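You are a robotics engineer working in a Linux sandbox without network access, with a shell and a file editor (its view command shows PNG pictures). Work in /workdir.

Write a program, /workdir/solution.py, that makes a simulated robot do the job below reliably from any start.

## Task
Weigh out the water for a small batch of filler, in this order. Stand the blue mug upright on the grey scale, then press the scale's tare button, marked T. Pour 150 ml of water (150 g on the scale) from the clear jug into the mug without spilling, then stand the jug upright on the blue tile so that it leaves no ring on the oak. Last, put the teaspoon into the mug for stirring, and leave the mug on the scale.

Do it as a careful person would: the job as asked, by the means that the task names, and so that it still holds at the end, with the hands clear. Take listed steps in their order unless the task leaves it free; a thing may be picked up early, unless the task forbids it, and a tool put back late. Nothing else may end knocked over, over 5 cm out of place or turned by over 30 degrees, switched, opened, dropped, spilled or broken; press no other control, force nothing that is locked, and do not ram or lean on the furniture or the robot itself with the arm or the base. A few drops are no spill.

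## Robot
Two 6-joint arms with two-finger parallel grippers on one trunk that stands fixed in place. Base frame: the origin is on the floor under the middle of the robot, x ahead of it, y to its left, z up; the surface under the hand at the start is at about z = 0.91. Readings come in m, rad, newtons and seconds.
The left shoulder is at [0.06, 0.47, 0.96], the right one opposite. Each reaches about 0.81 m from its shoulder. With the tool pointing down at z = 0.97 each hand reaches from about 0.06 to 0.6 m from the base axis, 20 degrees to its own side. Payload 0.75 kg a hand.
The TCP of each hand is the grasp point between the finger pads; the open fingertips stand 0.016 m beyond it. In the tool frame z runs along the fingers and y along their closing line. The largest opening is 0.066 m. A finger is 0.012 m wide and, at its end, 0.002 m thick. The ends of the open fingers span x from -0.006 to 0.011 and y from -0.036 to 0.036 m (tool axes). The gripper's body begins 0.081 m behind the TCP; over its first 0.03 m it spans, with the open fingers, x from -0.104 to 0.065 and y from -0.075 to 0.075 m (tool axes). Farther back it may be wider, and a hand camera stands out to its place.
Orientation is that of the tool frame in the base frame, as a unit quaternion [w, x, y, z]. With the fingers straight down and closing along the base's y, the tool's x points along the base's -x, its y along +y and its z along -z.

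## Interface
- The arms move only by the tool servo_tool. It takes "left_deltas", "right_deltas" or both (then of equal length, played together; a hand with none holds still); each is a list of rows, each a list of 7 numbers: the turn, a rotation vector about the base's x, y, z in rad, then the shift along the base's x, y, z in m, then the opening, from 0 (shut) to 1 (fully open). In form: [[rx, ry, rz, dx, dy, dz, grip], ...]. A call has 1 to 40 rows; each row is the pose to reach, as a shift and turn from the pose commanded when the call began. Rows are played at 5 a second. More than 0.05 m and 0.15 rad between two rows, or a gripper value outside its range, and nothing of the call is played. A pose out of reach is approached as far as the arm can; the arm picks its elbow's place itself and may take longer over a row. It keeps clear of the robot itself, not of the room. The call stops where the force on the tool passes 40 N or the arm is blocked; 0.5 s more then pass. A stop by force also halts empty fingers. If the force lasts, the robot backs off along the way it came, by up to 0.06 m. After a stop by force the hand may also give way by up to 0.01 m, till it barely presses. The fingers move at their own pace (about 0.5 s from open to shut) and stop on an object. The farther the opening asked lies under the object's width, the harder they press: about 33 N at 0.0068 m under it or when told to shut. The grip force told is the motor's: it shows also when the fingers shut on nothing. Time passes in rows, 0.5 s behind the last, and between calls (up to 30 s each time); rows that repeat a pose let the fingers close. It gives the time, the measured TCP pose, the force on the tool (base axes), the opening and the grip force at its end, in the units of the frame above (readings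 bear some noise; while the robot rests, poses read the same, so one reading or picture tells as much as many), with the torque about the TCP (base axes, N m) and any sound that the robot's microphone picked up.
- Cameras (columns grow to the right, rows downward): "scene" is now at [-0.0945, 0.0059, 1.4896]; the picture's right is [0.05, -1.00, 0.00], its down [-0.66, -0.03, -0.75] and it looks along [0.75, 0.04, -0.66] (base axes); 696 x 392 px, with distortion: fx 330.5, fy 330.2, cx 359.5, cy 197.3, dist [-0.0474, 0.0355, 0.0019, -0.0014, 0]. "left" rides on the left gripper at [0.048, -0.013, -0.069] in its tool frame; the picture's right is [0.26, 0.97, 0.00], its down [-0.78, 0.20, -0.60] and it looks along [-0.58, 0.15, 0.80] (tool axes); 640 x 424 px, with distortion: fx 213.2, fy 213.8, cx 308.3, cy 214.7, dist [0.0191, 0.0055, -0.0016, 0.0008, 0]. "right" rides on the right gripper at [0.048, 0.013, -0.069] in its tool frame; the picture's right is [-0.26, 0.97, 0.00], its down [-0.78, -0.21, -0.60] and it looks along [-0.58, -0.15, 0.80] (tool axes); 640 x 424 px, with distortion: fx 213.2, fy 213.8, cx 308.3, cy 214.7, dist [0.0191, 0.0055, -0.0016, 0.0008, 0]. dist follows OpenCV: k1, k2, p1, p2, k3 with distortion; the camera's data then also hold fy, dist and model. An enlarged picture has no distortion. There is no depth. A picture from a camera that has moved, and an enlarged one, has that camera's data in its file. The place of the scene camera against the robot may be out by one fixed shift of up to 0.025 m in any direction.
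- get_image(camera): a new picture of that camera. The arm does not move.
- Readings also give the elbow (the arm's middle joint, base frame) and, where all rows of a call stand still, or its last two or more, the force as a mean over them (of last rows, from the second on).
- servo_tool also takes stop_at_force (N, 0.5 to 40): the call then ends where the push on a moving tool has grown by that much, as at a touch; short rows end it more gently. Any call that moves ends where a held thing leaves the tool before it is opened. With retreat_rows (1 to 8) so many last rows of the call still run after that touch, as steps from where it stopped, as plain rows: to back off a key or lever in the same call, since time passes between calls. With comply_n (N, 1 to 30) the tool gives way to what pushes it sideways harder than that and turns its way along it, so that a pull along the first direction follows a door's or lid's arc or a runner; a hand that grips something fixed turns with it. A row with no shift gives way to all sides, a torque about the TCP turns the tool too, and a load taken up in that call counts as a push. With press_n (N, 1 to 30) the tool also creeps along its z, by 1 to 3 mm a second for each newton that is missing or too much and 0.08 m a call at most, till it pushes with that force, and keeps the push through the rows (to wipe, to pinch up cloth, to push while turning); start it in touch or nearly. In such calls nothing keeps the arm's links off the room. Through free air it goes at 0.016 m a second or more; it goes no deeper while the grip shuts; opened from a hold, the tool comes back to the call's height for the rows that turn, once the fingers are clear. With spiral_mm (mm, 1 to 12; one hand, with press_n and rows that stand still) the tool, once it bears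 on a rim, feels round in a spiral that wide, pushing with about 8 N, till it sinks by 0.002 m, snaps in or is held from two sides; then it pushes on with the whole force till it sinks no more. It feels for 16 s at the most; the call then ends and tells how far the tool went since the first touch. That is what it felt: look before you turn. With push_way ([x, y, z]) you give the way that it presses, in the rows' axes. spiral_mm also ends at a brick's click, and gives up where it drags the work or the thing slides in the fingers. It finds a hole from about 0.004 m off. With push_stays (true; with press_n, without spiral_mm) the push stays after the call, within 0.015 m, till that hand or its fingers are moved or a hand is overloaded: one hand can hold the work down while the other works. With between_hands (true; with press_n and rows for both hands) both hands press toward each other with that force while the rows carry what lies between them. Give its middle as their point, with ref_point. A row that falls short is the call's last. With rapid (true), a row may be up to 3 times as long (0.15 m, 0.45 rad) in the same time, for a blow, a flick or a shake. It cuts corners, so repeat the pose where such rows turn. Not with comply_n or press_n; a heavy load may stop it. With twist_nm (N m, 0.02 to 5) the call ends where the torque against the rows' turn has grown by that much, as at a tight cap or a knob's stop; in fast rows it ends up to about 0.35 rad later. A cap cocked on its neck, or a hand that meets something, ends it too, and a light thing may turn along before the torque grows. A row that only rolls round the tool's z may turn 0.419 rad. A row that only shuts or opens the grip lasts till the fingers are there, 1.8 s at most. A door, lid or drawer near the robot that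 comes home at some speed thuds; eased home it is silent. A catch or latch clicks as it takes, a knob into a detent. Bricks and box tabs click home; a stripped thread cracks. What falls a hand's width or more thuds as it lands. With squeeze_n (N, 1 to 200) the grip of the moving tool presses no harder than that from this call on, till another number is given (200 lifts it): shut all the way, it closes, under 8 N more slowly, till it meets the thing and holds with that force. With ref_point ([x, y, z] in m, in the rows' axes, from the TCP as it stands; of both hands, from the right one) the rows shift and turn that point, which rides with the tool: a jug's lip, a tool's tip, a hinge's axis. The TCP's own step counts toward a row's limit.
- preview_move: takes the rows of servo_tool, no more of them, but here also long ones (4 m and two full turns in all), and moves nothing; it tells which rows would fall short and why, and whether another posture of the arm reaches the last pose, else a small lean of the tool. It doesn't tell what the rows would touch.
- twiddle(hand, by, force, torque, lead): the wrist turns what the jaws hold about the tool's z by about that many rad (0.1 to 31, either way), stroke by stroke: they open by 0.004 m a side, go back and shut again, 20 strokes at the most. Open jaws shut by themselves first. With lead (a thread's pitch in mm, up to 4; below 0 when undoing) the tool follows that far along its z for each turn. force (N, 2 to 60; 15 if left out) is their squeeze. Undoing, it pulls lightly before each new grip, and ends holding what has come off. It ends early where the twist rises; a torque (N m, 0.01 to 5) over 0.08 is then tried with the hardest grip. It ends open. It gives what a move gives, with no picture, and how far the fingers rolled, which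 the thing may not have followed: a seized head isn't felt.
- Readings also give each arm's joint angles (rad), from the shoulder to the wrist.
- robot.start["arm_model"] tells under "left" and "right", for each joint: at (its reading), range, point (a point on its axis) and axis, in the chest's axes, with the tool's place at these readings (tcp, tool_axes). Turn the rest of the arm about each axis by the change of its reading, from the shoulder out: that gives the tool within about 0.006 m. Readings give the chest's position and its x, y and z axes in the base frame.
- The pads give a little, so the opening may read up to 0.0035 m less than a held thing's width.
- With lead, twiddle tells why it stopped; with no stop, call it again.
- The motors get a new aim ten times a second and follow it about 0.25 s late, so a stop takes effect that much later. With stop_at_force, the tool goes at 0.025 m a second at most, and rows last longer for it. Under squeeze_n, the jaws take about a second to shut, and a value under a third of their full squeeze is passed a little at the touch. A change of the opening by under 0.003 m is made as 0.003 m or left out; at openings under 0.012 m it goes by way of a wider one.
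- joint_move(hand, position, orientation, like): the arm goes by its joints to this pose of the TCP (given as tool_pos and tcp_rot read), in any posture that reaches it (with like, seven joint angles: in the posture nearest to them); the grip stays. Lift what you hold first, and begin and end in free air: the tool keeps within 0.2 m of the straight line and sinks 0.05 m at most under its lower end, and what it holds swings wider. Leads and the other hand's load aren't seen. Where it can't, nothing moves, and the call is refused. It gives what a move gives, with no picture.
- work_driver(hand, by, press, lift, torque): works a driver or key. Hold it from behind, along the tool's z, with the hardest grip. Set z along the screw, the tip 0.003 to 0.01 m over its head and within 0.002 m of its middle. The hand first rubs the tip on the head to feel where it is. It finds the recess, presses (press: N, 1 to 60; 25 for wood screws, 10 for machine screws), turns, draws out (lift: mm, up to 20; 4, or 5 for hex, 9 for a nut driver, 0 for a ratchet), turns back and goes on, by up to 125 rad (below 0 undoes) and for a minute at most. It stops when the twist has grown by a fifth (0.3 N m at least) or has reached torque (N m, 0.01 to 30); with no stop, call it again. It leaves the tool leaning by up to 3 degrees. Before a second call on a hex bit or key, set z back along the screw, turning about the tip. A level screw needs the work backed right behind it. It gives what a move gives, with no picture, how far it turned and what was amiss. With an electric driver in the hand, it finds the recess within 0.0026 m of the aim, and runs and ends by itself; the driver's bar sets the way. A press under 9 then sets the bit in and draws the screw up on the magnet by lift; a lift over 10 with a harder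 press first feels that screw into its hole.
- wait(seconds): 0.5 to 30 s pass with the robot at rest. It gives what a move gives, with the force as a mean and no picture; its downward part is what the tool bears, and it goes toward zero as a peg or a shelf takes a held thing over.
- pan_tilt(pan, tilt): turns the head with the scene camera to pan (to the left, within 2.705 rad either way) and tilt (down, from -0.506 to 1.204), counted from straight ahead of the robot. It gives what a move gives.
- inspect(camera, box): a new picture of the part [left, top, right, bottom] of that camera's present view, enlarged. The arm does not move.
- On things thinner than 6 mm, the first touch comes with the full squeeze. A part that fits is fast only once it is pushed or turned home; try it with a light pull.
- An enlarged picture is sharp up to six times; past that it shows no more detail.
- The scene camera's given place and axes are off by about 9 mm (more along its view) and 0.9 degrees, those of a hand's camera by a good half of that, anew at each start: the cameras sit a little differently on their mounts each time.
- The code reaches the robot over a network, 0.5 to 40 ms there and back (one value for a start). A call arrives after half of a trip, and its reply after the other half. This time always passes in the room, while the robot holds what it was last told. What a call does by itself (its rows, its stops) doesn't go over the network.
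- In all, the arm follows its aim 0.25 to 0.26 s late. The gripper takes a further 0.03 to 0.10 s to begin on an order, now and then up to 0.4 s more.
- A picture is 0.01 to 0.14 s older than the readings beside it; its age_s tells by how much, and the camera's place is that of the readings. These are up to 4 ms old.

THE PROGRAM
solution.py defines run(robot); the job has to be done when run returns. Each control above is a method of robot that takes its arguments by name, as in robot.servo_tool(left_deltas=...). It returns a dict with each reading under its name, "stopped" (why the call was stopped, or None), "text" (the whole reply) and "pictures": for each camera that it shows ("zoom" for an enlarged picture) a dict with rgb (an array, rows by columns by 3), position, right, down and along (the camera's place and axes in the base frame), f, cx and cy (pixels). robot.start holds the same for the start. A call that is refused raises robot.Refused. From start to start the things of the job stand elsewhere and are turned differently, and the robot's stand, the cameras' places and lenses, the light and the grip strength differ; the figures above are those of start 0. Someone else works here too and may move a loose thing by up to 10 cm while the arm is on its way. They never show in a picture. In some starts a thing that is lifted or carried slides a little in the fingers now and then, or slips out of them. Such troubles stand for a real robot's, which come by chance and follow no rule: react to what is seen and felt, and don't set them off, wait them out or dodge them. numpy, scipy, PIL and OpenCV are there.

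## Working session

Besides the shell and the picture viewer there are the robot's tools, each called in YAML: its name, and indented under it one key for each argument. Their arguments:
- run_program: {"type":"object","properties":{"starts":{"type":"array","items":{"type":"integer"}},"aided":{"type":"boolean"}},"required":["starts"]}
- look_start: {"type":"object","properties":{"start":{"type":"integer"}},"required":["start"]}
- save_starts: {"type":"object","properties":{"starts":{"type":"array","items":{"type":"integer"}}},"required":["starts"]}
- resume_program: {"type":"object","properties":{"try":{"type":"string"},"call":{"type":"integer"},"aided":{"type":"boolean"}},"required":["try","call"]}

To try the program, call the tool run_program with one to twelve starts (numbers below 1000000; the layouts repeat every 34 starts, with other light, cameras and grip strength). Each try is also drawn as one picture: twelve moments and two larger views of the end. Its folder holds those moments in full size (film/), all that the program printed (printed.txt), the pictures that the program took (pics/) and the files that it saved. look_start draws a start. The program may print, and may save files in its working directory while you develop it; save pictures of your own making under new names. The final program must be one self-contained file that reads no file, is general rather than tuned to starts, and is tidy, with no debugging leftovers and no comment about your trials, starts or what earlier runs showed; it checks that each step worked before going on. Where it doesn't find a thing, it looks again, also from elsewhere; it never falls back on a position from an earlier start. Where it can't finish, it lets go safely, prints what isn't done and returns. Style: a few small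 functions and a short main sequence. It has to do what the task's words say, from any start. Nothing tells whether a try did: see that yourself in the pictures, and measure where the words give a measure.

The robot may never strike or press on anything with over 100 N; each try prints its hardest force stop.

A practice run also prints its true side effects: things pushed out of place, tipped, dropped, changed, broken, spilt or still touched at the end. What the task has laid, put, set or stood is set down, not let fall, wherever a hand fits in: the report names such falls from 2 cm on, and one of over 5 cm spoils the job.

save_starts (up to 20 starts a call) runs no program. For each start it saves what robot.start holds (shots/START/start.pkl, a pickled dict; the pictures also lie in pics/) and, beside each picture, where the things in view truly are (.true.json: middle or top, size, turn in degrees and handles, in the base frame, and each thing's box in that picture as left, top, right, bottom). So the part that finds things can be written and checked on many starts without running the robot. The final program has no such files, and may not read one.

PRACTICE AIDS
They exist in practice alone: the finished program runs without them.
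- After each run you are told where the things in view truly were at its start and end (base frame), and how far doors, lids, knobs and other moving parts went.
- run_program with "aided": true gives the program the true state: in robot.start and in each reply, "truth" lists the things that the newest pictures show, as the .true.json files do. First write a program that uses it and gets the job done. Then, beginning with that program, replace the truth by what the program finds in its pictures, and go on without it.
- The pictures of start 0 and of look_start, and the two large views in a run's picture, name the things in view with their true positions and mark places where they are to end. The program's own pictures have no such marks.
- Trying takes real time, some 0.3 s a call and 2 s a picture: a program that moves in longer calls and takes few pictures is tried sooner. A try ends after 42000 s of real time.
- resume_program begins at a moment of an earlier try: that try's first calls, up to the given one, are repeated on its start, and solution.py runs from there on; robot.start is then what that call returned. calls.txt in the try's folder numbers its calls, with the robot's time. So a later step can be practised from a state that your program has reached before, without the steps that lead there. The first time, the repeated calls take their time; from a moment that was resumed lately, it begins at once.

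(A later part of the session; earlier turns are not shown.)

```bash
cd /workdir && cat parts/p1.py parts/p2.py
```

```text
"""Weigh out the water for a batch of filler.

The head camera maps the table, each hand's camera tells where that hand truly is in the map, and
every move is planned against the map. The pour is steered by reading the scale's display.
Poses are 4x4 matrices; a thing's frame stands at its foot, with x along its handle or length.
"""
import time
from collections import namedtuple
from contextlib import suppress
from functools import partial
from itertools import islice, product

import cv2
import numpy as np
from scipy.linalg import block_diag
from scipy.spatial.transform import Rotation

TARGET = 150  # grams of water
TILT_STEP = 0.026  # rad by which the jug is tilted between two readings
EBB = 11  # grams a second that go on flowing while the jug is held still
AFTERFLOW = 6.5  # grams that arrive while it is tipped back
TABLE = 0.91
TURN = 2 * np.pi
RADIUS = dict(mug=0.039, jug=0.0425, cup=0.0435)
HEIGHT = dict(mug=0.095, jug=0.12, cup=0.113, scale=0.018, tile=0.008, spoon=0.014)
HALF = dict(scale=(0.085, 0.11), tile=(0.075, 0.0375), spoon=(0.07, 0.015))
BASE = dict(mug='scale', jug='tile', spoon='scale')
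BUTTON = np.array([0.055, -0.086, 0.021])
DISPLAY = np.array([0.0, -0.085, 0.018])


class Trouble(Exception):
    """A step can't be finished."""


class Stopped(Trouble):
    """The robot has cut a move short."""


class Slid(Trouble):
    """The load has moved in the fingers."""


class NoWay(Trouble):
    """The arm lacks the room or the reach."""


# ------------------------------------------------------------------------------------- geometry

def rot(axis, angle):
    """The pose turned about x, y or z."""
    i, j = dict(x=(1, 2), y=(2, 0), z=(0, 1))[axis]
    pose = np.eye(4)
    pose[i, i] = pose[j, j] = np.cos(angle)
    pose[j, i], pose[i, j] = np.sin(angle), -np.sin(angle)
    return pose


def shift(x=0.0, y=0.0, z=0.0):
    pose = np.eye(4)
    pose[:3, 3] = x, y, z
    return pose


def inv(pose):
    return np.linalg.inv(pose)


def flat(x, y, yaw, z=TABLE):
    return shift(x, y, z) @ rot('z', yaw)


def heading(vector):
    return np.arctan2(vector[1], vector[0])


def put(pose, points):
    return np.asarray(points) @ pose[:3, :3].T + pose[:3, 3]


def nudge(pose, step):
    """The pose shifted by step[:3] and turned about its own origin by step[3:], in base axes."""
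    moved = shift(*(pose[:3, 3] + step[:3]))
    moved[:3, :3] = cv2.Rodrigues(np.array(step[3:6], float))[0] @ pose[:3, :3]
    return moved


def gap(start, end):
    """The step that nudges start into end."""
    turn = Rotation.from_matrix(end[:3, :3] @ start[:3, :3].T)
    return np.r_[end[:3, 3] - start[:3, 3], turn.as_rotvec()]


def size(vector):
    return np.linalg.norm(vector, axis=-1)


def arc(radius, z, count, first=0.0, last=TURN):
    angles = np.linspace(first, last, count)
    return np.c_[radius * np.cos(angles), radius * np.sin(angles), np.full(count, z)]


def grid(*axes):
    return np.array(list(product(*axes)), float)


def through(corners, step):
    """Evenly spaced points on the polyline through the corners."""
    corners = np.asarray(corners, float)
    run = np.r_[0, np.cumsum(size(np.diff(corners, axis=0)))]
    marks = np.linspace(0, run[-1], max(2, round(run[-1] / step) + 1))
    return np.stack([np.interp(marks, run, column) for column in corners.T], 1)


def outline(length, width, corner, z, step):
    """A rectangle with rounded corners, counter-clockwise."""
    bends = [arc(corner, z, 5, k * TURN / 4, (k + 1) * TURN / 4)
             + [sx * (length / 2 - corner), sy * (width / 2 - corner), 0]
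             for k, (sx, sy) in enumerate([(1, 1), (-1, 1), (-1, -1), (1, -1)])]
    return through(np.vstack(bends + [bends[0][:1]]), step)


# --------------------------------------------------------------------------------------- shapes
# An edge is a row of point and tangent. Which edges show depends on the eye's place.

HANDLE = dict(
    mug=through([[0.042, 0, 0.076], [0.054, 0, 0.08], [0.066, 0, 0.074], [0.0725, 0, 0.058],
                 [0.069, 0, 0.04], [0.059, 0, 0.026], [0.043, 0, 0.016]], 0.006),
    jug=through([[0.043, 0, 0.104], [0.069, 0, 0.103], [0.079, 0, 0.092], [0.0775, 0, 0.04],
                 [0.068, 0, 0.028], [0.04, 0, 0.025]], 0.006))
WALL = dict(mug=(0.039, 0.039), jug=(0.0343, 0.0388), cup=(0.0345, 0.04))
SPOON_BOWL = arc(1, 0, 25) * [0.0225, 0.0145, 0] + [0.048, 0, 0.009]
SPOON_SIDE = through([[-0.068, 0.004, 0.001], [-0.05, 0.0045, 0.001], [-0.03, 0.004, 0.003],
                      [0.0, 0.0026, 0.009], [0.02, 0.002, 0.012]], 0.006)
SPOON_END = arc(0.004, 0.001, 7, 1.9, 4.4) - [0.066, 0, 0]
SCALE_TOP = outline(0.17, 0.22, 0.02, 0.0175, 0.009)
SCALE_FACE = [outline(0.06, 0.024, 0.0005, 0, 0.004) + DISPLAY, arc(0.009, -0.0015, 13) + BUTTON]
TILE_TOP = outline(0.15, 0.075, 0.0005, 0.008, 0.008)


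def curves(*lines):
    return np.vstack([np.c_[line, np.gradient(line, axis=0)] for line in lines])


def carried(pose, edges):
    return np.c_[put(pose, edges[:, :3]), edges[:, 3:] @ pose[:3, :3].T]


def plate_edges(top, low, eye):
    edges = curves(top)
    facing = (eye[0] - edges[:, 0]) * edges[:, 4] > (eye[1] - edges[:, 1]) * edges[:, 3]
    edges[facing, 2] = low
    return edges


def wall_edges(name, eye):
    (foot, top), height, front = WALL[name], HEIGHT[name], heading(eye)
    half = np.arccos(np.clip((foot + (top - foot) * eye[2] / height) / size(eye[:2]), 0.01, 0.9))
    low, high = arc(foot, 0, 2, front - half, front + half), arc(top, height, 2, front - half, front + half)
    sides = np.linspace(low, high, 16)[1:-1]
    return curves(sides[:, 0], sides[:, 1],
                  arc(RADIUS[name] - 0.0007, height - 0.0007, 20, front + 1.6, front + 4.68),
                  arc(RADIUS[name] - 0.0018, height, 14 if name == 'mug' else 6, front - 1.3, front + 1.3),
                  arc(foot - 0.0008 * (name == 'mug'), 0.0015, 14, front - half + 0.2, front + half - 0.2))


def handle_edges(name, eye):
    middle = HANDLE[name]
    across = np.cross(np.gradient(middle, axis=0), eye - middle)
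    across *= np.array([0.005, 0.007, 0.005]) / size(across)[:, None]
    edges = curves(middle + across, middle - across)
    if name == 'mug':
        edges[hidden_by('mug', np.eye(4), edges[:, :3], eye), 2] = 10
    return edges


def hidden_by(name, pose, points, eye, more=0.0):
    """Which points a vessel hides from the eye."""
    points, eye = put(inv(pose), points), put(inv(pose), eye)
    rays = (eye - points) / size((eye - points)[:, :2])[:, None]
    nearest = -(points * rays)[:, :2].sum(1)
    chord = nearest ** 2 - size(points[:, :2]) ** 2 + (RADIUS[name] + more) ** 2
    entry = nearest - np.sqrt(np.abs(chord))
    return (chord > 0) & (nearest > 0) & (points[:, 2] + entry * rays[:, 2] < HEIGHT[name] + more)


def edges_of(name, pose, camera, handle=True):
    """The edges of a thing at this pose, in the base frame."""
    eye = put(inv(pose), camera[:3, 3])
    if name == 'scale':
        edges = np.vstack([plate_edges(SCALE_TOP, 0.011, eye), curves(*SCALE_FACE)])
    elif name == 'tile':
        edges = plate_edges(TILE_TOP, 0.005, eye)
    elif name == 'spoon':
        edges = curves(SPOON_BOWL, SPOON_SIDE, SPOON_SIDE * [1, -1, 1], SPOON_END)
    elif handle and name in HANDLE:
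        edges = np.vstack([wall_edges(name, eye), handle_edges(name, eye)])
    else:
        edges = wall_edges(name, eye)
    return carried(pose, edges)


def patch_of(name):
    """Points on a thing and points just beside it; a vessel is taken to face the camera with its x."""
    if name in RADIUS:
        foot, top = WALL[name]
        wall = [arc(foot + (top - foot) * k, HEIGHT[name] * k, 5, -1.1, 1.1) for k in (0.1, 0.35, 0.6, 0.85)]
        beside = [grid([0], [-top - 0.01, top + 0.01], HEIGHT[name] * np.array([0.3, 0.55, 0.8])),
                  arc(foot + 0.012, 0, 6, -1.3, 1.3), arc(top + 0.012, HEIGHT[name], 6, 1.9, 4.4)]
        return np.vstack(wall), np.vstack(beside)
    if name == 'spoon':
        bowl, stem = SPOON_BOWL[:-1:2] - [0.048, 0, 0], SPOON_SIDE[::2] * [1, 0, 1] - [0.048, 0, 0]
        return (np.vstack([bowl * [0.75, 0.7, 1], stem]),
                np.vstack([bowl[[0, 1, 2, 3, 4, 8, 9, 10, 11]] * [1.4, 1.7, 1], stem + [0, 0.014, 0],
                           stem - [0, 0.014, 0]]))
    length, width = (0.17, 0.22) if name == 'scale' else (0.15, 0.075)
    inner, outer = (outline(length + more, width + more, 0.02, HEIGHT[name] / 2, 0.025) for more in (-0.025, 0.025))
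    return np.vstack([inner, inner[::3] * [0.5, 0.4, 1]]), outer


# ------------------------------------------------------------------------------------- pictures

class View:
    """A picture with its camera. The mask marks what is hidden in it."""

    def __init__(self, picture, finest=1e4):
        scale = min(1.0, finest / picture['f'])
        self.rgb = cv2.resize(picture['rgb'], None, fx=scale, fy=scale, interpolation=cv2.INTER_AREA)
        self.focal = np.array([picture['f'], picture.get('fy', picture['f'])]) * scale
        self.centre = (np.array([picture['cx'], picture['cy']]) + 0.5) * scale - 0.5
        self.lens = picture.get('dist', np.zeros(5))
        self.camera = shift(*picture['position'])
        axes = np.c_[picture['right'], picture['down'], picture['along']]
        self.camera[:3, :3] = Rotation.from_matrix(axes).as_matrix()
        log = cv2.GaussianBlur(np.log(self.rgb.astype(np.float32) + 8), (0, 0), 0.8)
        self.colour = log @ np.float32([[0.33, -1.6, -1.2], [0.34, 0, 2.4], [0.33, 1.6, -1.2]])
        self.extent = np.array(self.rgb.shape[1::-1])
        self.mask, self.oak = np.zeros(self.rgb.shape[:2], np.uint8), 0.0

    def project(self, points, camera=None):
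        camera = self.camera if camera is None else camera
        local = (np.asarray(points) - camera[:3, 3]) @ camera[:3, :3]
        x, y = (local[..., k] / np.maximum(local[..., 2], 1e-3) for k in (0, 1))
        k1, k2, p1, p2, _ = self.lens
        r = np.minimum(x * x + y * y, 6)
        bulge = 1 + k1 * r + k2 * r * r
        pixels = np.stack([x * bulge + 2 * p1 * x * y + p2 * (r + 2 * x * x),
                           y * bulge + 2 * p2 * x * y + p1 * (r + 2 * y * y)], -1)
        return np.clip(pixels * self.focal + self.centre, -5000, 5000)

    def box_round(self, points):
        pixels = self.project(points)
        half = self.extent / 2 * np.clip((np.ptp(pixels, axis=0) / self.extent).max(), 1 / 6, 1)
        middle = np.clip((pixels.min(0) + pixels.max(0)) / 2, half, self.extent - half)
        return [int(k) for k in (*(middle - half), *(middle + half))]

    def sample(self, image, pixels):
        pixels = np.float32(pixels).reshape(len(pixels), -1, 2)
        return np.vstack([cv2.remap(image, part, None, cv2.INTER_LINEAR, borderMode=cv2.BORDER_REPLICATE)
                          for part in np.array_split(pixels, len(pixels) // 30000 + 1)])

    def find_oak(self):
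        """Note how blue the bare table looks."""
        pixels = self.project(grid(np.arange(0.3, 0.7, 0.01), np.arange(-0.4, 0.4, 0.01), [TABLE]))
        seen = self.sample(self.colour, pixels)[self.shows(pixels), 0, 1]
        self.oak = np.median(seen) if len(seen) else 0.0

    def shows(self, pixels):
        inside = ((pixels > 3) & (pixels < self.extent - 4)).all(-1)
        return inside & (self.sample(self.mask, pixels).reshape(inside.shape) == 0)

    def hide(self, points):
        cv2.fillConvexPoly(self.mask, cv2.convexHull(np.int32(self.project(points))), 1)

    def hide_balls(self, balls):
        depths = put(inv(self.camera), balls[:, :3])[:, 2]
        for pixel, radius, depth in zip(self.project(balls[:, :3]), balls[:, 3], depths):
            if depth > 0.1:
                cv2.circle(self.mask, pixel.astype(int).tolist(), int(self.focal[0] * (radius + 0.003) / depth), 1, -1)

    def trace(self, edges, camera=None):
        """Where the edges lie in the picture, and their normals there."""
        pixels = self.project(edges[..., :3], camera)
        along = self.project(edges[..., :3] + 0.01 * edges[..., 3:], camera) - pixels
        return pixels, along[..., ::-1] * [1, -1] / (size(along)[..., None] + 1e-12)

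    def agreement(self, pixels, normals, blur=1.0, unseen=0.0):
        """For each of several guesses, how well the picture's edges run with the guessed ones."""
        smooth = cv2.GaussianBlur(self.colour, (0, 0), blur) * blur
        dx, dy = (self.sample(cv2.Sobel(smooth, -1, *way) / 8, pixels) for way in ((1, 0), (0, 1)))
        nx, ny = normals[..., :1], normals[..., 1:]
        across, along = size(dx * nx + dy * ny), size(dx * ny - dy * nx)
        return np.where(self.shows(pixels), (across - along) / (across + along + 0.05), unseen).mean(1)

    def snap(self, pixels, normals, reach):
        """The strongest edge near each pixel, and how far it is to be trusted."""
        steps = np.arange(-reach - 1, reach + 1.01, 0.5)
        line = pixels[:, None] + steps[:, None] * normals[:, None]
        along = normals[:, None, ::-1] * [1, -1]
        profile = sum(self.sample(self.colour, line + k * along) for k in (-1.5, 0, 1.5)) / 3
        slope, steps = size(profile[:, 4:] - profile[:, :-4]), steps[2:-2]
        best = np.clip((slope * np.exp(-0.8 * (steps / reach) ** 2)).argmax(1), 1, len(steps) - 2)
        before, peak, after = (slope[np.arange(len(best)), best + k] for k in (-1, 0, 1))
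        offset = steps[best] + np.clip((after - before) / np.maximum(2 * peak - before - after, 1e-6), -2, 2) / 4
        return pixels + offset[:, None] * normals, self.shows(pixels) * np.minimum(peak / 0.12, 1)


def fit_edges(views, model, spread, reaches, start=None):
    """Fit x, known to lie near 0 within spread, so that model(x, i) = (camera, edges) matches view i.

    Gives x, the share of the visible edge points that match, their number, and the covariance of x.
    """
    spread = np.asarray(spread, float)
    x = np.zeros(len(spread)) if start is None else np.array(start, float)

    def traced(x):
        return [view.trace(*model(x, i)[::-1]) for i, view in enumerate(views)]

    for reach in reaches:
        traces = traced(x)
        normals = np.vstack([normal for _, normal in traces])
        snaps = [view.snap(*trace, reach) for view, trace in zip(views, traces)]
        found, trust = (np.concatenate(part) for part in zip(*snaps))

        def misfit(x):
            return ((np.vstack([pixels for pixels, _ in traced(x)]) - found) * normals).sum(1) * trust

        blur = np.concatenate([view.focal[0] * 0.0005 / size(edges[:, :3] - camera[:3, 3])
                               for i, view in enumerate(views) for camera, edges in [model(x, i)]])
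        miss, noise = misfit(x), np.hypot(max(0.35, reach / 5), blur)
        slopes = np.stack([(misfit(x + 1e-4 * step) - miss) / 1e-4 for step in np.diag(spread)], 1)
        slopes[np.abs(slopes).max(1) > 3000] = 0
        for _ in range(4):
            weight = 1 / (noise ** 2 + miss ** 2)
            normal = slopes.T @ (weight[:, None] * slopes) + np.eye(len(x))
            x = x - spread * np.linalg.solve(normal, slopes.T @ (weight * miss) + x / spread)
            miss = misfit(x)
    matches = np.sum((np.abs(miss) < np.hypot(0.7, blur) * trust) & (trust > 0.5))
    return x, matches / max(np.sum(trust > 0), 20), matches, np.linalg.inv(normal) * np.outer(spread, spread)
```

```bash
cd /workdir && cat parts/p3.py parts/p4.py
```

```text
# -------------------------------------------------------------------------------------- the map

BLUENESS = dict(mug=(1.6, 9), scale=(0.25, 1.0), jug=(0.52, 1.2), tile=(0.7, 1.8), cup=(0.1, 0.7))
WORKTOP = (0.2, -0.56), (0.92, 0.6)
OVER_MUG = np.vstack([arc(0.04, 0.095, 16), arc(0.075, 0.155, 16)])  # where a spoon may stick out of it


def hull_of(name, pose, more=0.004):
    """Points that enclose a thing."""
    if name in RADIUS:
        points = np.vstack([arc(RADIUS[name] + more, z, 16) for z in (0, HEIGHT[name] + more)])
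    else:
        points = grid(*[(-k - more, k + more) for k in HALF[name]], (0, HEIGHT[name]))
    return put(pose, points)


def cover(view, name, pose, sought):
    """Mask a thing and its handle, except that the tile shows well through the jug above the water."""
    view.hide(hull_of(name, pose @ (np.diag([1, 1, 0.66, 1]) if (name, sought) == ('jug', 'tile') else np.eye(4))))
    if name in HANDLE:
        view.hide_balls(np.c_[put(pose, HANDLE[name]), np.full(len(HANDLE[name]), 0.008)])


def lies_on(name, pose, points, inset=0.0):
    return (np.abs(put(inv(pose), points)[..., :2]) < np.array(HALF[name]) - inset).all(-1)


def without(things, *names):
    return {name: pose for name, pose in things.items() if name not in names}


def likeness(view, name):
    """For each pixel, from 0 to 1, how much it looks like the thing and not like oak."""
    if name == 'spoon':
        light = view.colour[..., 0]
        fine = np.abs(light - cv2.GaussianBlur(light, (0, 0), view.focal[0] / 300))
        return np.clip(cv2.GaussianBlur(fine, (0, 0), view.focal[0] / 500) / 0.08, 0, 1)
    blue = view.colour[..., 1] - view.oak
    low, high = BLUENESS[name]
    return np.clip(np.minimum((blue - low) / 0.3 + 0.5, (high - blue) / 0.3 + 0.5), 0, 1)


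def scan(view, name, spots):
    """The few likeliest poses of a thing among these spots of the table, with their scores."""
    image = (2 * likeness(view, name) - 1) * (view.mask == 0)
    inside, beside = patch_of(name)
    if len(spots):
        spots = spots[view.sample(image, view.project(spots + inside.mean(0) * [0, 0, 1]))[:, 0] > -0.2]
    if not len(spots):
        return []
    if name in RADIUS:
        yaws = heading((view.camera[:3, 3] - spots).T)[None]
    else:
        yaws = np.arange(0, TURN if name == 'spoon' else np.pi, 0.09)[:, None].repeat(len(spots), 1)
    weights = np.r_[np.full(len(inside), 0.5 / len(inside)), np.full(len(beside), -0.5 / len(beside))]
    turned = (np.vstack([inside, beside]) @ Rotation.from_rotvec(row[:, None] * [0, 0, -1]).as_matrix() for row in yaws)
    votes = (view.sample(image, view.project(spots[:, None] + points)) * weights for points in turned)
    if name == 'tile':
        # Most of it may be hidden, so bare oak round a guess counts for nothing.
        votes = (np.minimum(2 * vote * (weights > 0), 4 * vote) for vote in votes)
    scores = np.array([vote.sum(1) for vote in votes])
    found, floor = [], max(0.2, scores.max() - 0.2)
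    while scores.max() > floor and len(found) < 3:
        row, k = np.unravel_index(scores.argmax(), scores.shape)
        found.append((scores.max(), shift(*spots[k]) @ rot('z', yaws[row, k]) @ shift(-0.048 * (name == 'spoon'))))
        scores[:, size(spots - spots[k]) < 0.06] = 0
    return found


def slide(view, name, pose):
    """Move a rough pose over the table to where its edges agree best with the picture."""
    steps = grid(np.arange(-18, 19), np.arange(-9, 10), *[[0]] * 4) * 0.0035
    poses = [pose @ rot('z', turn) for turn in ([0] if name in RADIUS else np.arange(-3, 4) * 0.045)]
    edges = np.vstack([edges_of(name, turned, view.camera, False) + steps[:, None] for turned in poses])
    row, k = divmod(view.agreement(*view.trace(edges), 2).argmax(), len(steps))
    return nudge(poses[row], steps[k])


def spin(views, name, pose, bonus=0.0):
    """Turn a pose on the spot until handle or display lies where the pictures show it; bonus favours staying."""
    poses = [pose @ rot('z', turn) for turn in np.arange(0, TURN, np.pi if name == 'scale' else 0.03)]
    count = 2 * len(HANDLE[name]) if name in HANDLE else sum(map(len, SCALE_FACE))
    guesses = [np.array([edges_of(name, turned, view.camera)[-count:] for turned in poses]) for view in views]
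    scores = sum(view.agreement(*view.trace(edges), 1.2, 0.22) for view, edges in zip(views, guesses))
    scores[0] += bonus
    return poses[scores.argmax()]


def refine(view, name, pose, spread, reaches, handle=True):
    """Fit a thing's pose, free within spread, to the picture. Gives it with the share of matching edges."""
    def model(x, _):
        return view.camera, edges_of(name, nudge(pose, x), view.camera, handle)

    step, share, *_ = fit_edges([view], model, np.array(spread) + 1e-6, reaches)
    return nudge(pose, step), share


def locate(view, name, pose, lift=0.0):
    """From a rough pose of a thing on the table to the exact one, with the share of matching edges."""
    spread = [0.02, 0.02, lift, 0, 0, 0.2]
    pose, share = refine(view, name, slide(view, name, pose), spread, [10, 8, 6, 4, 3, 2] if lift else [4, 3, 2], False)
    if name in ('scale', *HANDLE):
        pose, share = refine(view, name, spin([view], name, pose), spread, [3, 2, 2])
    return pose, share


def match(view, name, pose):
    """The share of a thing's edges that the picture shows at this pose; None if too few are in sight."""
    if view.shows(view.project(edges_of(name, pose, view.camera)[:, :3])).sum() < 30:
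        return None
    return refine(view, name, pose, [0.001] * 3 + [0, 0, 0.02], [3, 2])[1]


def strayed(view, name, pose, share):
    """True if the picture shows a thing a little way off, and clearly better than with this share at this pose."""
    found, better = locate(view, name, pose)
    return better > max(share + 0.12, 0.4) and size((found - pose)[:2, 3]) > 0.009


# The display's digits 0 to 9 and its g, as bitmaps of 26 rows by 16 columns.
GLYPHS = np.unpackbits(np.frombuffer(bytes.fromhex(
    '07e00ff81ffc1e3c3c1e3c1e3c1e3c1e3c1e3c1e3c1e3c1e3c1e3c1e3c1e3c1e1e3c1ffc0ff807f0000000000000000000000000'
    '03e00fe01fe03fe039e001e001e001e001e001e001e001e001e001e001e001e003e03ffe3fff3ffe000000000000000000000000'
    '07f01ffc1ffc3e3e3c1e181e001e003e007c00fc01f803f007c00f801f003e003e007ffe7fff7ffe000000000000000000000000'
    '0ff01ff83ffc7c3e783e001e003e003c03f803f003f801fc003e001e781e781e7e3e3ffe1ffc0ff0000000000000000000000000'
    '007c00fc01fc01fc03fc03fc073c0f3c0e3c1c3c3c3c383c787c7fff7fff7fff003c003c003c0038000000000000000000000000'
    '1ffc3ffe3ffe3e003c003c003c003ff83ffc3ffe3e3e001f001f000f001f7c1e3e3e3ffe1ffc07f0000000000000000000000000'
    '03f00ff81ffc1f3e3e1c3c003c003ce07ff87ffc7e3e7c1e7c1e3c1f3c1e3c1e1e3e1ffe0ffc07f0000000000000000000000000'
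    '3ffe7ffe3ffe001e001e003c0078007800f000f001e001e003c003c007c007800780078007800700000000000000000000000000'
    '07f01ffc3ffc3e3e3c1e3c1e3c1e3e3e0ffc0ff81ffc3e3e3c1e7c1f7c1f7c1f3c1e3ffe1ffc0ff8000000000000000000000000'
    '07f01ff81ffc3e3e3c1e7c1e7c1e7c1e3c1f3e3f3fff1fff0fde001e001e1c1e3e3c3ffc1ff80fe0000000000000000000000000'
    '000000000000000000001fce3ffe3e7e7c3e781e781e781e781e781e781e781e7c3e3ffe3ffe0f9e001e001e3c3e3ffc1ff80ff0'
), np.uint8)).reshape(11, 26, 16).astype(np.float32)


def display_corners(scale, more=0.0):
    return put(scale, DISPLAY + grid((-0.026 - more, 0.026 + more), (-0.008 - more, 0.008 + more), [0]))


def read_display(view, scale):
    """The share of the display's ink that the best reading explains, and that reading in grams."""
    grey, readings = cv2.GaussianBlur(view.rgb.mean(2, dtype=np.float32) + 1, (0, 0), 0.5), []
    glyphs = [cv2.GaussianBlur(glyph, (0, 0), 0.7, borderType=cv2.BORDER_CONSTANT) for glyph in GLYPHS]
    for count, cell in ((1, 0.000757), (2, 0.000757), (3, 0.000695)):
        spots = np.dstack(np.meshgrid(np.arange(104) - 51.5, 26.5 - np.arange(54), 0)) * cell + DISPLAY
        face = view.sample(grey, view.project(put(scale, spots)))
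        ink = 1 - face / cv2.morphologyEx(face, cv2.MORPH_CLOSE, np.ones((9, 9)))
        ink /= np.percentile(ink[14:-14, 14:-14], 96) + 1e-3
        gains = np.array([2 * cv2.matchTemplate(ink, glyph, cv2.TM_CCORR) - np.sum(glyph ** 2) for glyph in glyphs])
        first = 25 - 8 * count
        digits = np.array([gains[:10, :, first + 16 * k:][..., :29] for k in range(count)])
        gain = digits.max(1).sum(0) + gains[10, :, first + 16 * count + 9:][:, :29]
        row, column = np.unravel_index(gain.argmax(), gain.shape)
        share = gain.max() / (np.sum(ink[row:row + 26, column:column + 76] ** 2) + 1)
        readings.append((share, int(''.join(map(str, digits[:, :, row, column].argmax(1))))))
    return max(readings)


class Table:
    """The places of the things, as the head camera sees them, and the state of the work."""

    def __init__(self, robot):
        self.robot, self.things, self.views, self.arms = robot, {}, {}, []
        self.correction, self.wide, self.reply = np.eye(4), None, robot.start
        self.front, self.left = WORKTOP[0][0], WORKTOP[1][1]
        self.wet, self.grams, self.blind_spots, self.useless_holds = False, 0, [], []

    def blind(self, camera):
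        """How often the display could not be read from about there."""
        return sum(size(spot - camera[:3, 3]) < 0.09 for spot in self.blind_spots)

    def face(self):
        self.robot.pan_tilt(pan=0.0, tilt=0.75)
        self.wide = View(self.robot.get_image(camera='scene')['pictures']['scene'])
        self.wide.camera = self.correction @ self.wide.camera
        self.wide.find_oak()

    def find_edges(self):
        """Note where the oak gives way to grey in front, where the table's side shows too, and on the left."""
        def blueness(xs, ys):
            spots = grid(xs, ys, [TABLE]).reshape(len(xs), -1, 3)
            return self.wide.sample(self.wide.colour, self.wide.project(spots))[..., 1] - self.wide.oak

        x, y = self.things['scale'][:2, 3]
        xs, ys = np.arange(0.15, x - 0.1, 0.005), np.arange(y + 0.15, 0.7, 0.005)
        grey = np.percentile(blueness(xs, np.arange(-0.4, 0.3, 0.01)), 25, axis=1) > 0.2
        self.front = xs[grey].max(initial=0.15) + 0.028
        xs = self.front + np.arange(0.35, 0.8, 0.01)
        steps = np.percentile(blueness(xs, ys + 0.008) - blueness(xs, ys - 0.008), 25, axis=0)
        self.left = ys[steps.argmax()] if steps.max() > 0.1 else ys[-1]

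    def bears(self, points, inset):
        """Which points lie over the table, at least this far from its edges."""
        return (points[..., 0] > self.front + inset) & (points[..., 1] < self.left - inset)

    def zoom(self, points, name=None, finest=950):
        """An enlarged picture of these points, in which all that may cover the named thing is masked."""
        view = View(self.robot.inspect(camera='scene', box=self.wide.box_round(points))['pictures']['zoom'], finest)
        view.camera, view.oak = self.correction @ view.camera, self.wide.oak
        for other, pose in without(self.things, name).items():
            if name and other in RADIUS and size(pose[:2, 3]) < size(points.mean(0)[:2]) + 0.1:
                cover(view, other, pose, name)
        if name == 'spoon':
            self.hide_lookalikes(view)
        for arm in self.arms:
            view.hide_balls(arm.balls())
            if name and arm.load not in (None, name):
                view.hide(hull_of(arm.load, arm.pose() @ arm.hold))
        return view

    def hide_lookalikes(self, view):
        """Mask the scale's rim and controls, which are as thin and shiny as the spoon."""
        marks = edges_of('scale', self.things['scale'], view.camera)[:, :3]
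        view.hide_balls(np.c_[marks, np.full(len(marks), 0.005)])
        view.hide(display_corners(self.things['scale']))

    def search(self, name, eye, anywhere=True):
        """Look for a thing anywhere or on its base, with the head or a hand as the eye; True if it was found."""
        overview = eye.zoom(grid(*zip(*WORKTOP), [TABLE]), name)
        spots = grid(*[np.arange(*span, 0.005 if name == 'spoon' else 0.008) for span in zip(*WORKTOP)], [TABLE])
        spots = spots[self.bears(spots, 0.015) & overview.shows(overview.project(spots + [0, 0, HEIGHT[name] / 2]))]
        rivals = {other: pose for other, pose in without(self.things, name).items()
                  if BASE.get(name) != other and BASE.get(other) != name}
        for other, pose in rivals.items():
            cover(overview, other, pose, name)
        if name == 'spoon' and self.wet:
            overview.hide(put(self.things['mug'], OVER_MUG))
        if BASE.get(name) in self.things:
            on_base = lies_on(BASE[name], self.things[BASE[name]], spots)
            spots = (spots + on_base[:, None] * [0, 0, HEIGHT[BASE[name]]])[on_base | anywhere]
        found = []
        for score, rough in scan(overview, name, spots):
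            view = eye.zoom(hull_of(name, rough, 0.05 if name in HANDLE else 0.02), name)
            pose, share = locate(view, name, rough, 0 if self.views else 0.03)
            clear = share > dict(cup=0.6, spoon=0.48).get(name, 0.36)
            free = clearance(np.c_[pose[None, :3, 3], 0.01], rivals) > 0 and self.bears(pose[:3, 3], 0.01)
            if clear and free and (anywhere or lies_on(BASE[name], self.things[BASE[name]], pose[:3, 3])):
                found.append((score + share, pose, view))
        if found:
            _, self.things[name], view = max(found, key=lambda entry: entry[0])
            if eye is self:
                self.views.setdefault(name, view)
        return bool(found)

    def update(self, name):
        """Find a thing again near where it was; True if it is there."""
        pose, margin = self.things[name], 0.05 if name in HANDLE else 0.02
        view = self.zoom(hull_of(name, pose, margin), name)
        if match(view, name, pose) is None:
            return True
        pose, share = refine(view, name, pose, [0.004, 0.004, 0, 0, 0, 0.04], [5, 3, 2, 2])
        elsewhere, better = locate(view, name, pose)
        if better > max(share + (0.1 if size((elsewhere - pose)[:2, 3]) > 0.003 else 0.18), 0.36):
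            pose, share = locate(self.zoom(hull_of(name, elsewhere, margin), name), name, elsewhere)
        if share > 0.36:
            self.things[name] = pose
        return share > 0.36

    def level(self):
        """Correct the head camera's height and tilt so that the things have their known sizes."""
        names = [name for name in self.views if name not in ('cup', 'spoon')]
        views, pivot = [self.views[name] for name in names], shift(0.55, 0, TABLE)
        lift = np.mean([self.things[name][2, 3] for name in names]) - TABLE

        def change(x):
            return nudge(pivot, np.r_[0, 0, x[0] - lift, x[1:3], 0]) @ inv(pivot)

        def placed(x, i):
            return shift(*x[3 + 3 * i:5 + 3 * i], -lift) @ self.things[names[i]] @ rot('z', x[5 + 3 * i])

        def model(x, i):
            camera = change(x) @ views[i].camera
            return camera, edges_of(names[i], placed(x, i), camera)

        x = fit_edges(views, model, [0.02, 0.015, 0.015] + [0.03, 0.03, 0.1] * len(names), [4, 3, 2, 2])[0]
        self.things.update({name: placed(x, i) for i, name in enumerate(names)})
        self.correction = change(x) @ self.correction
        for view in views + [self.wide]:
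            view.camera = change(x) @ view.camera
        self.find_edges()


# ------------------------------------------------------------------------------------- the arms
# The joints are: turn and lean of the shoulder, bend of the elbow, and twist, bend and roll of the wrist.

SHOULDER = dict(left=np.array([0.06, 0.47, 0.96]), right=np.array([0.06, -0.47, 0.96]))
UPPER_ARM, FOREARM, HAND = 0.3058, 0.3, 0.1997
LOWEST, HIGHEST = np.array([[-1.9, -1.3, 0.0, -2.6, 0.2, -3.0], [1.9, 1.38, 2.6, 2.6, 2.17, 3.0]])
REACH = 0.6
# By how much the joints stick and droop (rad): a fixed part, and a part for each metre that the tool is out.
FRICTION = np.array([[0.002, 0.004, 0.0095, 0.0045, 0.0045, 0.002], [0, 0.028, 0, 0, 0, 0]])
DROOP = np.array([[0, -0.011, -0.01, 0, 0, 0], [0, 0.044, 0.042, 0, 0, 0]])
STIFFNESS = np.array([80, 80, 80, 40, 40, 40])
WIDEST = 0.066
TIP = shift(0.0025, 0, 0.016)
GRIPPER = np.array([[0, y, -0.098, 0.024] for y in (-0.055, -0.02, 0.02, 0.055)]
                   + [[0.048, y, -0.075, 0.019] for y in (-0.013, 0.013)]
                   + [[-0.045, 0, -0.11, 0.03], [-0.08, 0, -0.112, 0.036], [0, 0, -0.14, 0.04], [0, 0, -0.2, 0.045]])
FINGER = np.array([[0.0025, 0.002, 0.011, 0.006], [0.0025, 0.005, -0.005, 0.01], [0.0025, 0.009, -0.028, 0.016],
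                   [0.0025, 0.012, -0.058, 0.022]])
# Upright solids: middle along the thing's x, half length, half width, rounding, top.
SOLIDS = dict(mug=[(0, 0, 0, 0.039, 0.095), (0.055, 0.015, 0, 0.008, 0.085)],
              jug=[(0, 0, 0, 0.042, 0.12), (0.06, 0.018, 0, 0.007, 0.11)], cup=[(0, 0, 0, 0.046, 0.115)],
              scale=[(0, 0.065, 0.09, 0.02, 0.019)], tile=[(0, 0.075, 0.0375, 0, 0.008)],
              spoon=[(0, 0.06, 0, 0.013, 0.013)], trunk=[(0, 0, 0.05, 0.15, 0.8)])


def links(side, joints):
    """The poses of elbow, wrist and tool."""
    turn, lean, bend, twist, tip, roll = joints
    elbow = shift(*SHOULDER[side]) @ rot('z', turn) @ rot('y', lean) @ shift(z=UPPER_ARM)
    wrist = elbow @ rot('y', bend) @ shift(z=FOREARM)
    return elbow, wrist, wrist @ rot('z', twist) @ rot('y', tip) @ rot('z', roll) @ shift(z=HAND)


def wrist_of(side, pose):
    return put(pose, [0, 0, -HAND]) - SHOULDER[side]


def solve(side, pose, reach=UPPER_ARM + FOREARM):
    """The joints for a pose of the tool, or for the nearest that keeps the wrist within reach."""
    wrist = wrist_of(side, pose)
    stretch = min(size(wrist), reach) ** 2 - UPPER_ARM ** 2 - FOREARM ** 2
    bend = np.arccos(np.clip(stretch / (2 * UPPER_ARM * FOREARM), -1, 1))
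    lean = heading([wrist[2], size(wrist[:2])]) - heading([UPPER_ARM + FOREARM * np.cos(bend), FOREARM * np.sin(bend)])
    rest = (rot('z', heading(wrist)) @ rot('y', lean + bend)).T @ pose
    return np.array([heading(wrist), lean, bend, heading(rest[:, 2]), np.arccos(np.clip(rest[2, 2], -1, 1)),
                     heading([-rest[2, 0], rest[2, 1]])])


def levers(side, joints):
    """The Jacobian of the tool's pose."""
    elbow, wrist, pose = links(side, joints)
    twisted = wrist @ rot('z', joints[3])
    axes = np.array([[0, 0, 1], elbow[:3, 1], elbow[:3, 1], wrist[:3, 2], twisted[:3, 1], pose[:3, 2]])
    arms = pose[:3, 3] - np.array([SHOULDER[side]] * 2 + [elbow[:3, 3]] + [wrist[:3, 3]] * 3)
    return np.vstack([np.cross(axes, arms).T, axes.T])


def tool(point, azimuth, pitch, roll=0.0):
    """The tool with its fingertips at a point, pitched down; unrolled, its camera is underneath."""
    return shift(*point) @ rot('z', azimuth) @ rot('y', np.pi / 2 + pitch) @ rot('z', roll) @ inv(TIP)


def between(start, end, step=0.02, turn=0.08):
    """Poses on the straight way from start to end."""
    way = gap(start, end)
    count = int(max(size(way[:3]) / step, size(way[3:]) / turn)) + 1
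    return [nudge(start, way * (k + 1) / count) for k in range(count)]


def finger_edges(opening):
    lines = []
    for side in (-1, 1):
        def spot(across, back, out=0.0):
            return [0.0025 + across, side * (opening / 2 + out + 0.041 * back), 0.016 - back]

        lines += [np.linspace(spot(-0.0057, 0.003), spot(-0.017, 0.05), 14),
                  np.linspace(spot(-0.003, 0), spot(0.003, 0), 6),
                  np.linspace(spot(0.006, 0.004, 0.0022), spot(0.0146, 0.04, 0.0127), 12)]
        lines += [np.linspace(spot(k * 0.001, 0.024), spot(k * 0.0072, 0.048), 7) for k in (-1, 1)]
    return curves(*lines)


def offsets(points, things):
    """For each solid of the things, how far the points lie beside it and how far above it."""
    for name, pose in things.items():
        x, y, z = np.moveaxis((points - pose[:3, 3]) @ pose[:3, :3], -1, 0)
        for middle, length, width, rounding, top in SOLIDS[name]:
            aside = np.hypot(np.maximum(np.abs(x - middle) - length, 0), np.maximum(np.abs(y) - width, 0))
            yield aside - rounding, z - top


def clearance(balls, things):
    """The least distance to the things from a set of balls (x, y, z, radius), or from each of several sets."""
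    least = np.inf
    for aside, above in offsets(balls[..., :3], things):
        distances = np.hypot(np.maximum(aside, 0), np.maximum(above, 0)) + np.minimum(np.maximum(aside, above), 0)
        least = np.minimum(least, (distances - balls[..., 3]).min(-1))
    return least


def hanging(points, things, margin=0.0):
    """How high the points hang over the table, or over a thing that lies under them or within the margin."""
    drops = [np.where(aside < margin, above, np.inf) for aside, above in offsets(points, things)]
    return np.min(drops + [points[..., 2] - TABLE], axis=0)


class Drift:
    """How far a hand's true pose in the map lies from its reading: a Gaussian process over the joints."""
    SPREAD = np.r_[0.015, 0.025, 0.025, 0.035, 0.035, 0.045, 0.022, 0.016, 0.008, 0.002, 0.002, 0.002]

    def __init__(self, side):
        self.side, self.seen, self.weights, self.gram = side, [], None, None

    def causes(self, joints):
        """What joint offsets, a shift of the map and a shift of the tool would do to the pose."""
        shifts = np.vstack([np.c_[np.eye(3), links(self.side, joints)[2][:3, :3]], np.zeros((3, 6))])
        return np.c_[levers(self.side, joints), shifts] * self.SPREAD

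    def kernel(self, joints, others):
        causes, local = self.causes(joints), np.diag([0.004] * 3 + [0.009] * 3) ** 2
        return np.hstack([causes @ theirs.T + local * np.exp(-size(joints - other) ** 2)
                          for other, theirs, *_ in others])

    def add(self, joints, error, covariance):
        self.seen.append((joints, self.causes(joints), error, covariance))
        self.gram = np.vstack([self.kernel(entry[0], self.seen) for entry in self.seen])
        self.gram += block_diag(*[entry[3] for entry in self.seen])
        self.weights = np.linalg.solve(self.gram, np.concatenate([entry[2] for entry in self.seen]))

    def mean(self, joints):
        return self.kernel(joints, self.seen) @ self.weights if self.seen else np.zeros(6)

    def covariance(self, joints):
        prior = self.kernel(joints, [(joints, self.causes(joints))]) + np.diag([0.0015] * 3 + [0.005] * 3) ** 2
        if not self.seen:
            return prior
        shared = self.kernel(joints, self.seen)
        return prior - shared @ np.linalg.solve(self.gram, shared.T)


def find_mount(view, opening):
    """Where a hand's camera truly sits on the tool, from the fingers in its picture."""
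    edges, steps = finger_edges(opening), grid(*[np.arange(-9, 10) * 0.001] * 3, *[[0]] * 3)
    rough = steps[view.agreement(*view.trace(edges - steps[:, None])).argmax()]
    step, share, *_ = fit_edges([view], lambda x, _: (nudge(view.camera, x), edges), [0.004] * 3 + [0.002] * 3,
                                [5, 3, 2, 2], rough)
    return nudge(view.camera, step) if share > 0.5 else view.camera


def map_edges(things, camera):
    """The edges of the mapped things that a camera can see."""
    parts = []
    for name, pose in things.items():
        edges = edges_of(name, pose, camera)
        for other in RADIUS.keys() & things.keys() - {name}:
            edges[hidden_by(other, things[other], edges[:, :3], camera[:3, 3], 0.003), 2] = 10
        parts.append(edges)
    return np.vstack(parts)


def register(views, things, pivot, covariance):
    """Move the things as one, turning about the pivot, until they match the pictures.

    Gives that motion, its covariance, and the number of edge points that match.
    """
    random, root, elite = np.random.default_rng(0), np.linalg.cholesky(covariance), np.zeros((1, 6))
    for count, width, blur in ((4000, 1.1, 4), (2000, 0.3, 3), (1500, 0.15, 2), (1000, 0.07, 1.2)):
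        tries = np.vstack([elite, random.choice(elite, count) + width * random.normal(size=(count, 6))])
        steps, scores = tries @ root.T, -0.002 * size(tries) ** 2
        for view in views:
            edges = map_edges(things, view.camera)
            edges = edges[(edges[:, 2] < 5) & (put(inv(view.camera), edges[:, :3])[:, 2] > 0.03)][::2]
            if len(edges):
                local = np.c_[edges[:, :3] - pivot, edges[:, 3:]].reshape(-1, 3)
                edges = (local @ Rotation.from_rotvec(-steps[:, 3:]).as_matrix()).reshape(len(tries), -1, 6)
                edges[..., :3] += pivot + steps[:, None, :3]
                scores += view.agreement(*view.trace(edges), blur)
        elite = tries[np.argsort(-scores)[:count // 100]]

    def motion(x):
        return nudge(shift(*pivot), root @ x) @ shift(*-pivot)

    def model(x, i):
        camera = inv(motion(x)) @ views[i].camera
        return camera, map_edges(things, camera)

    x, share, matches, left = fit_edges(views, model, [2.0] * 6, [4, 3, 3, 2, 2], elite[0])
    return motion(x), root @ left @ root.T, matches * (share > 0.3)
```

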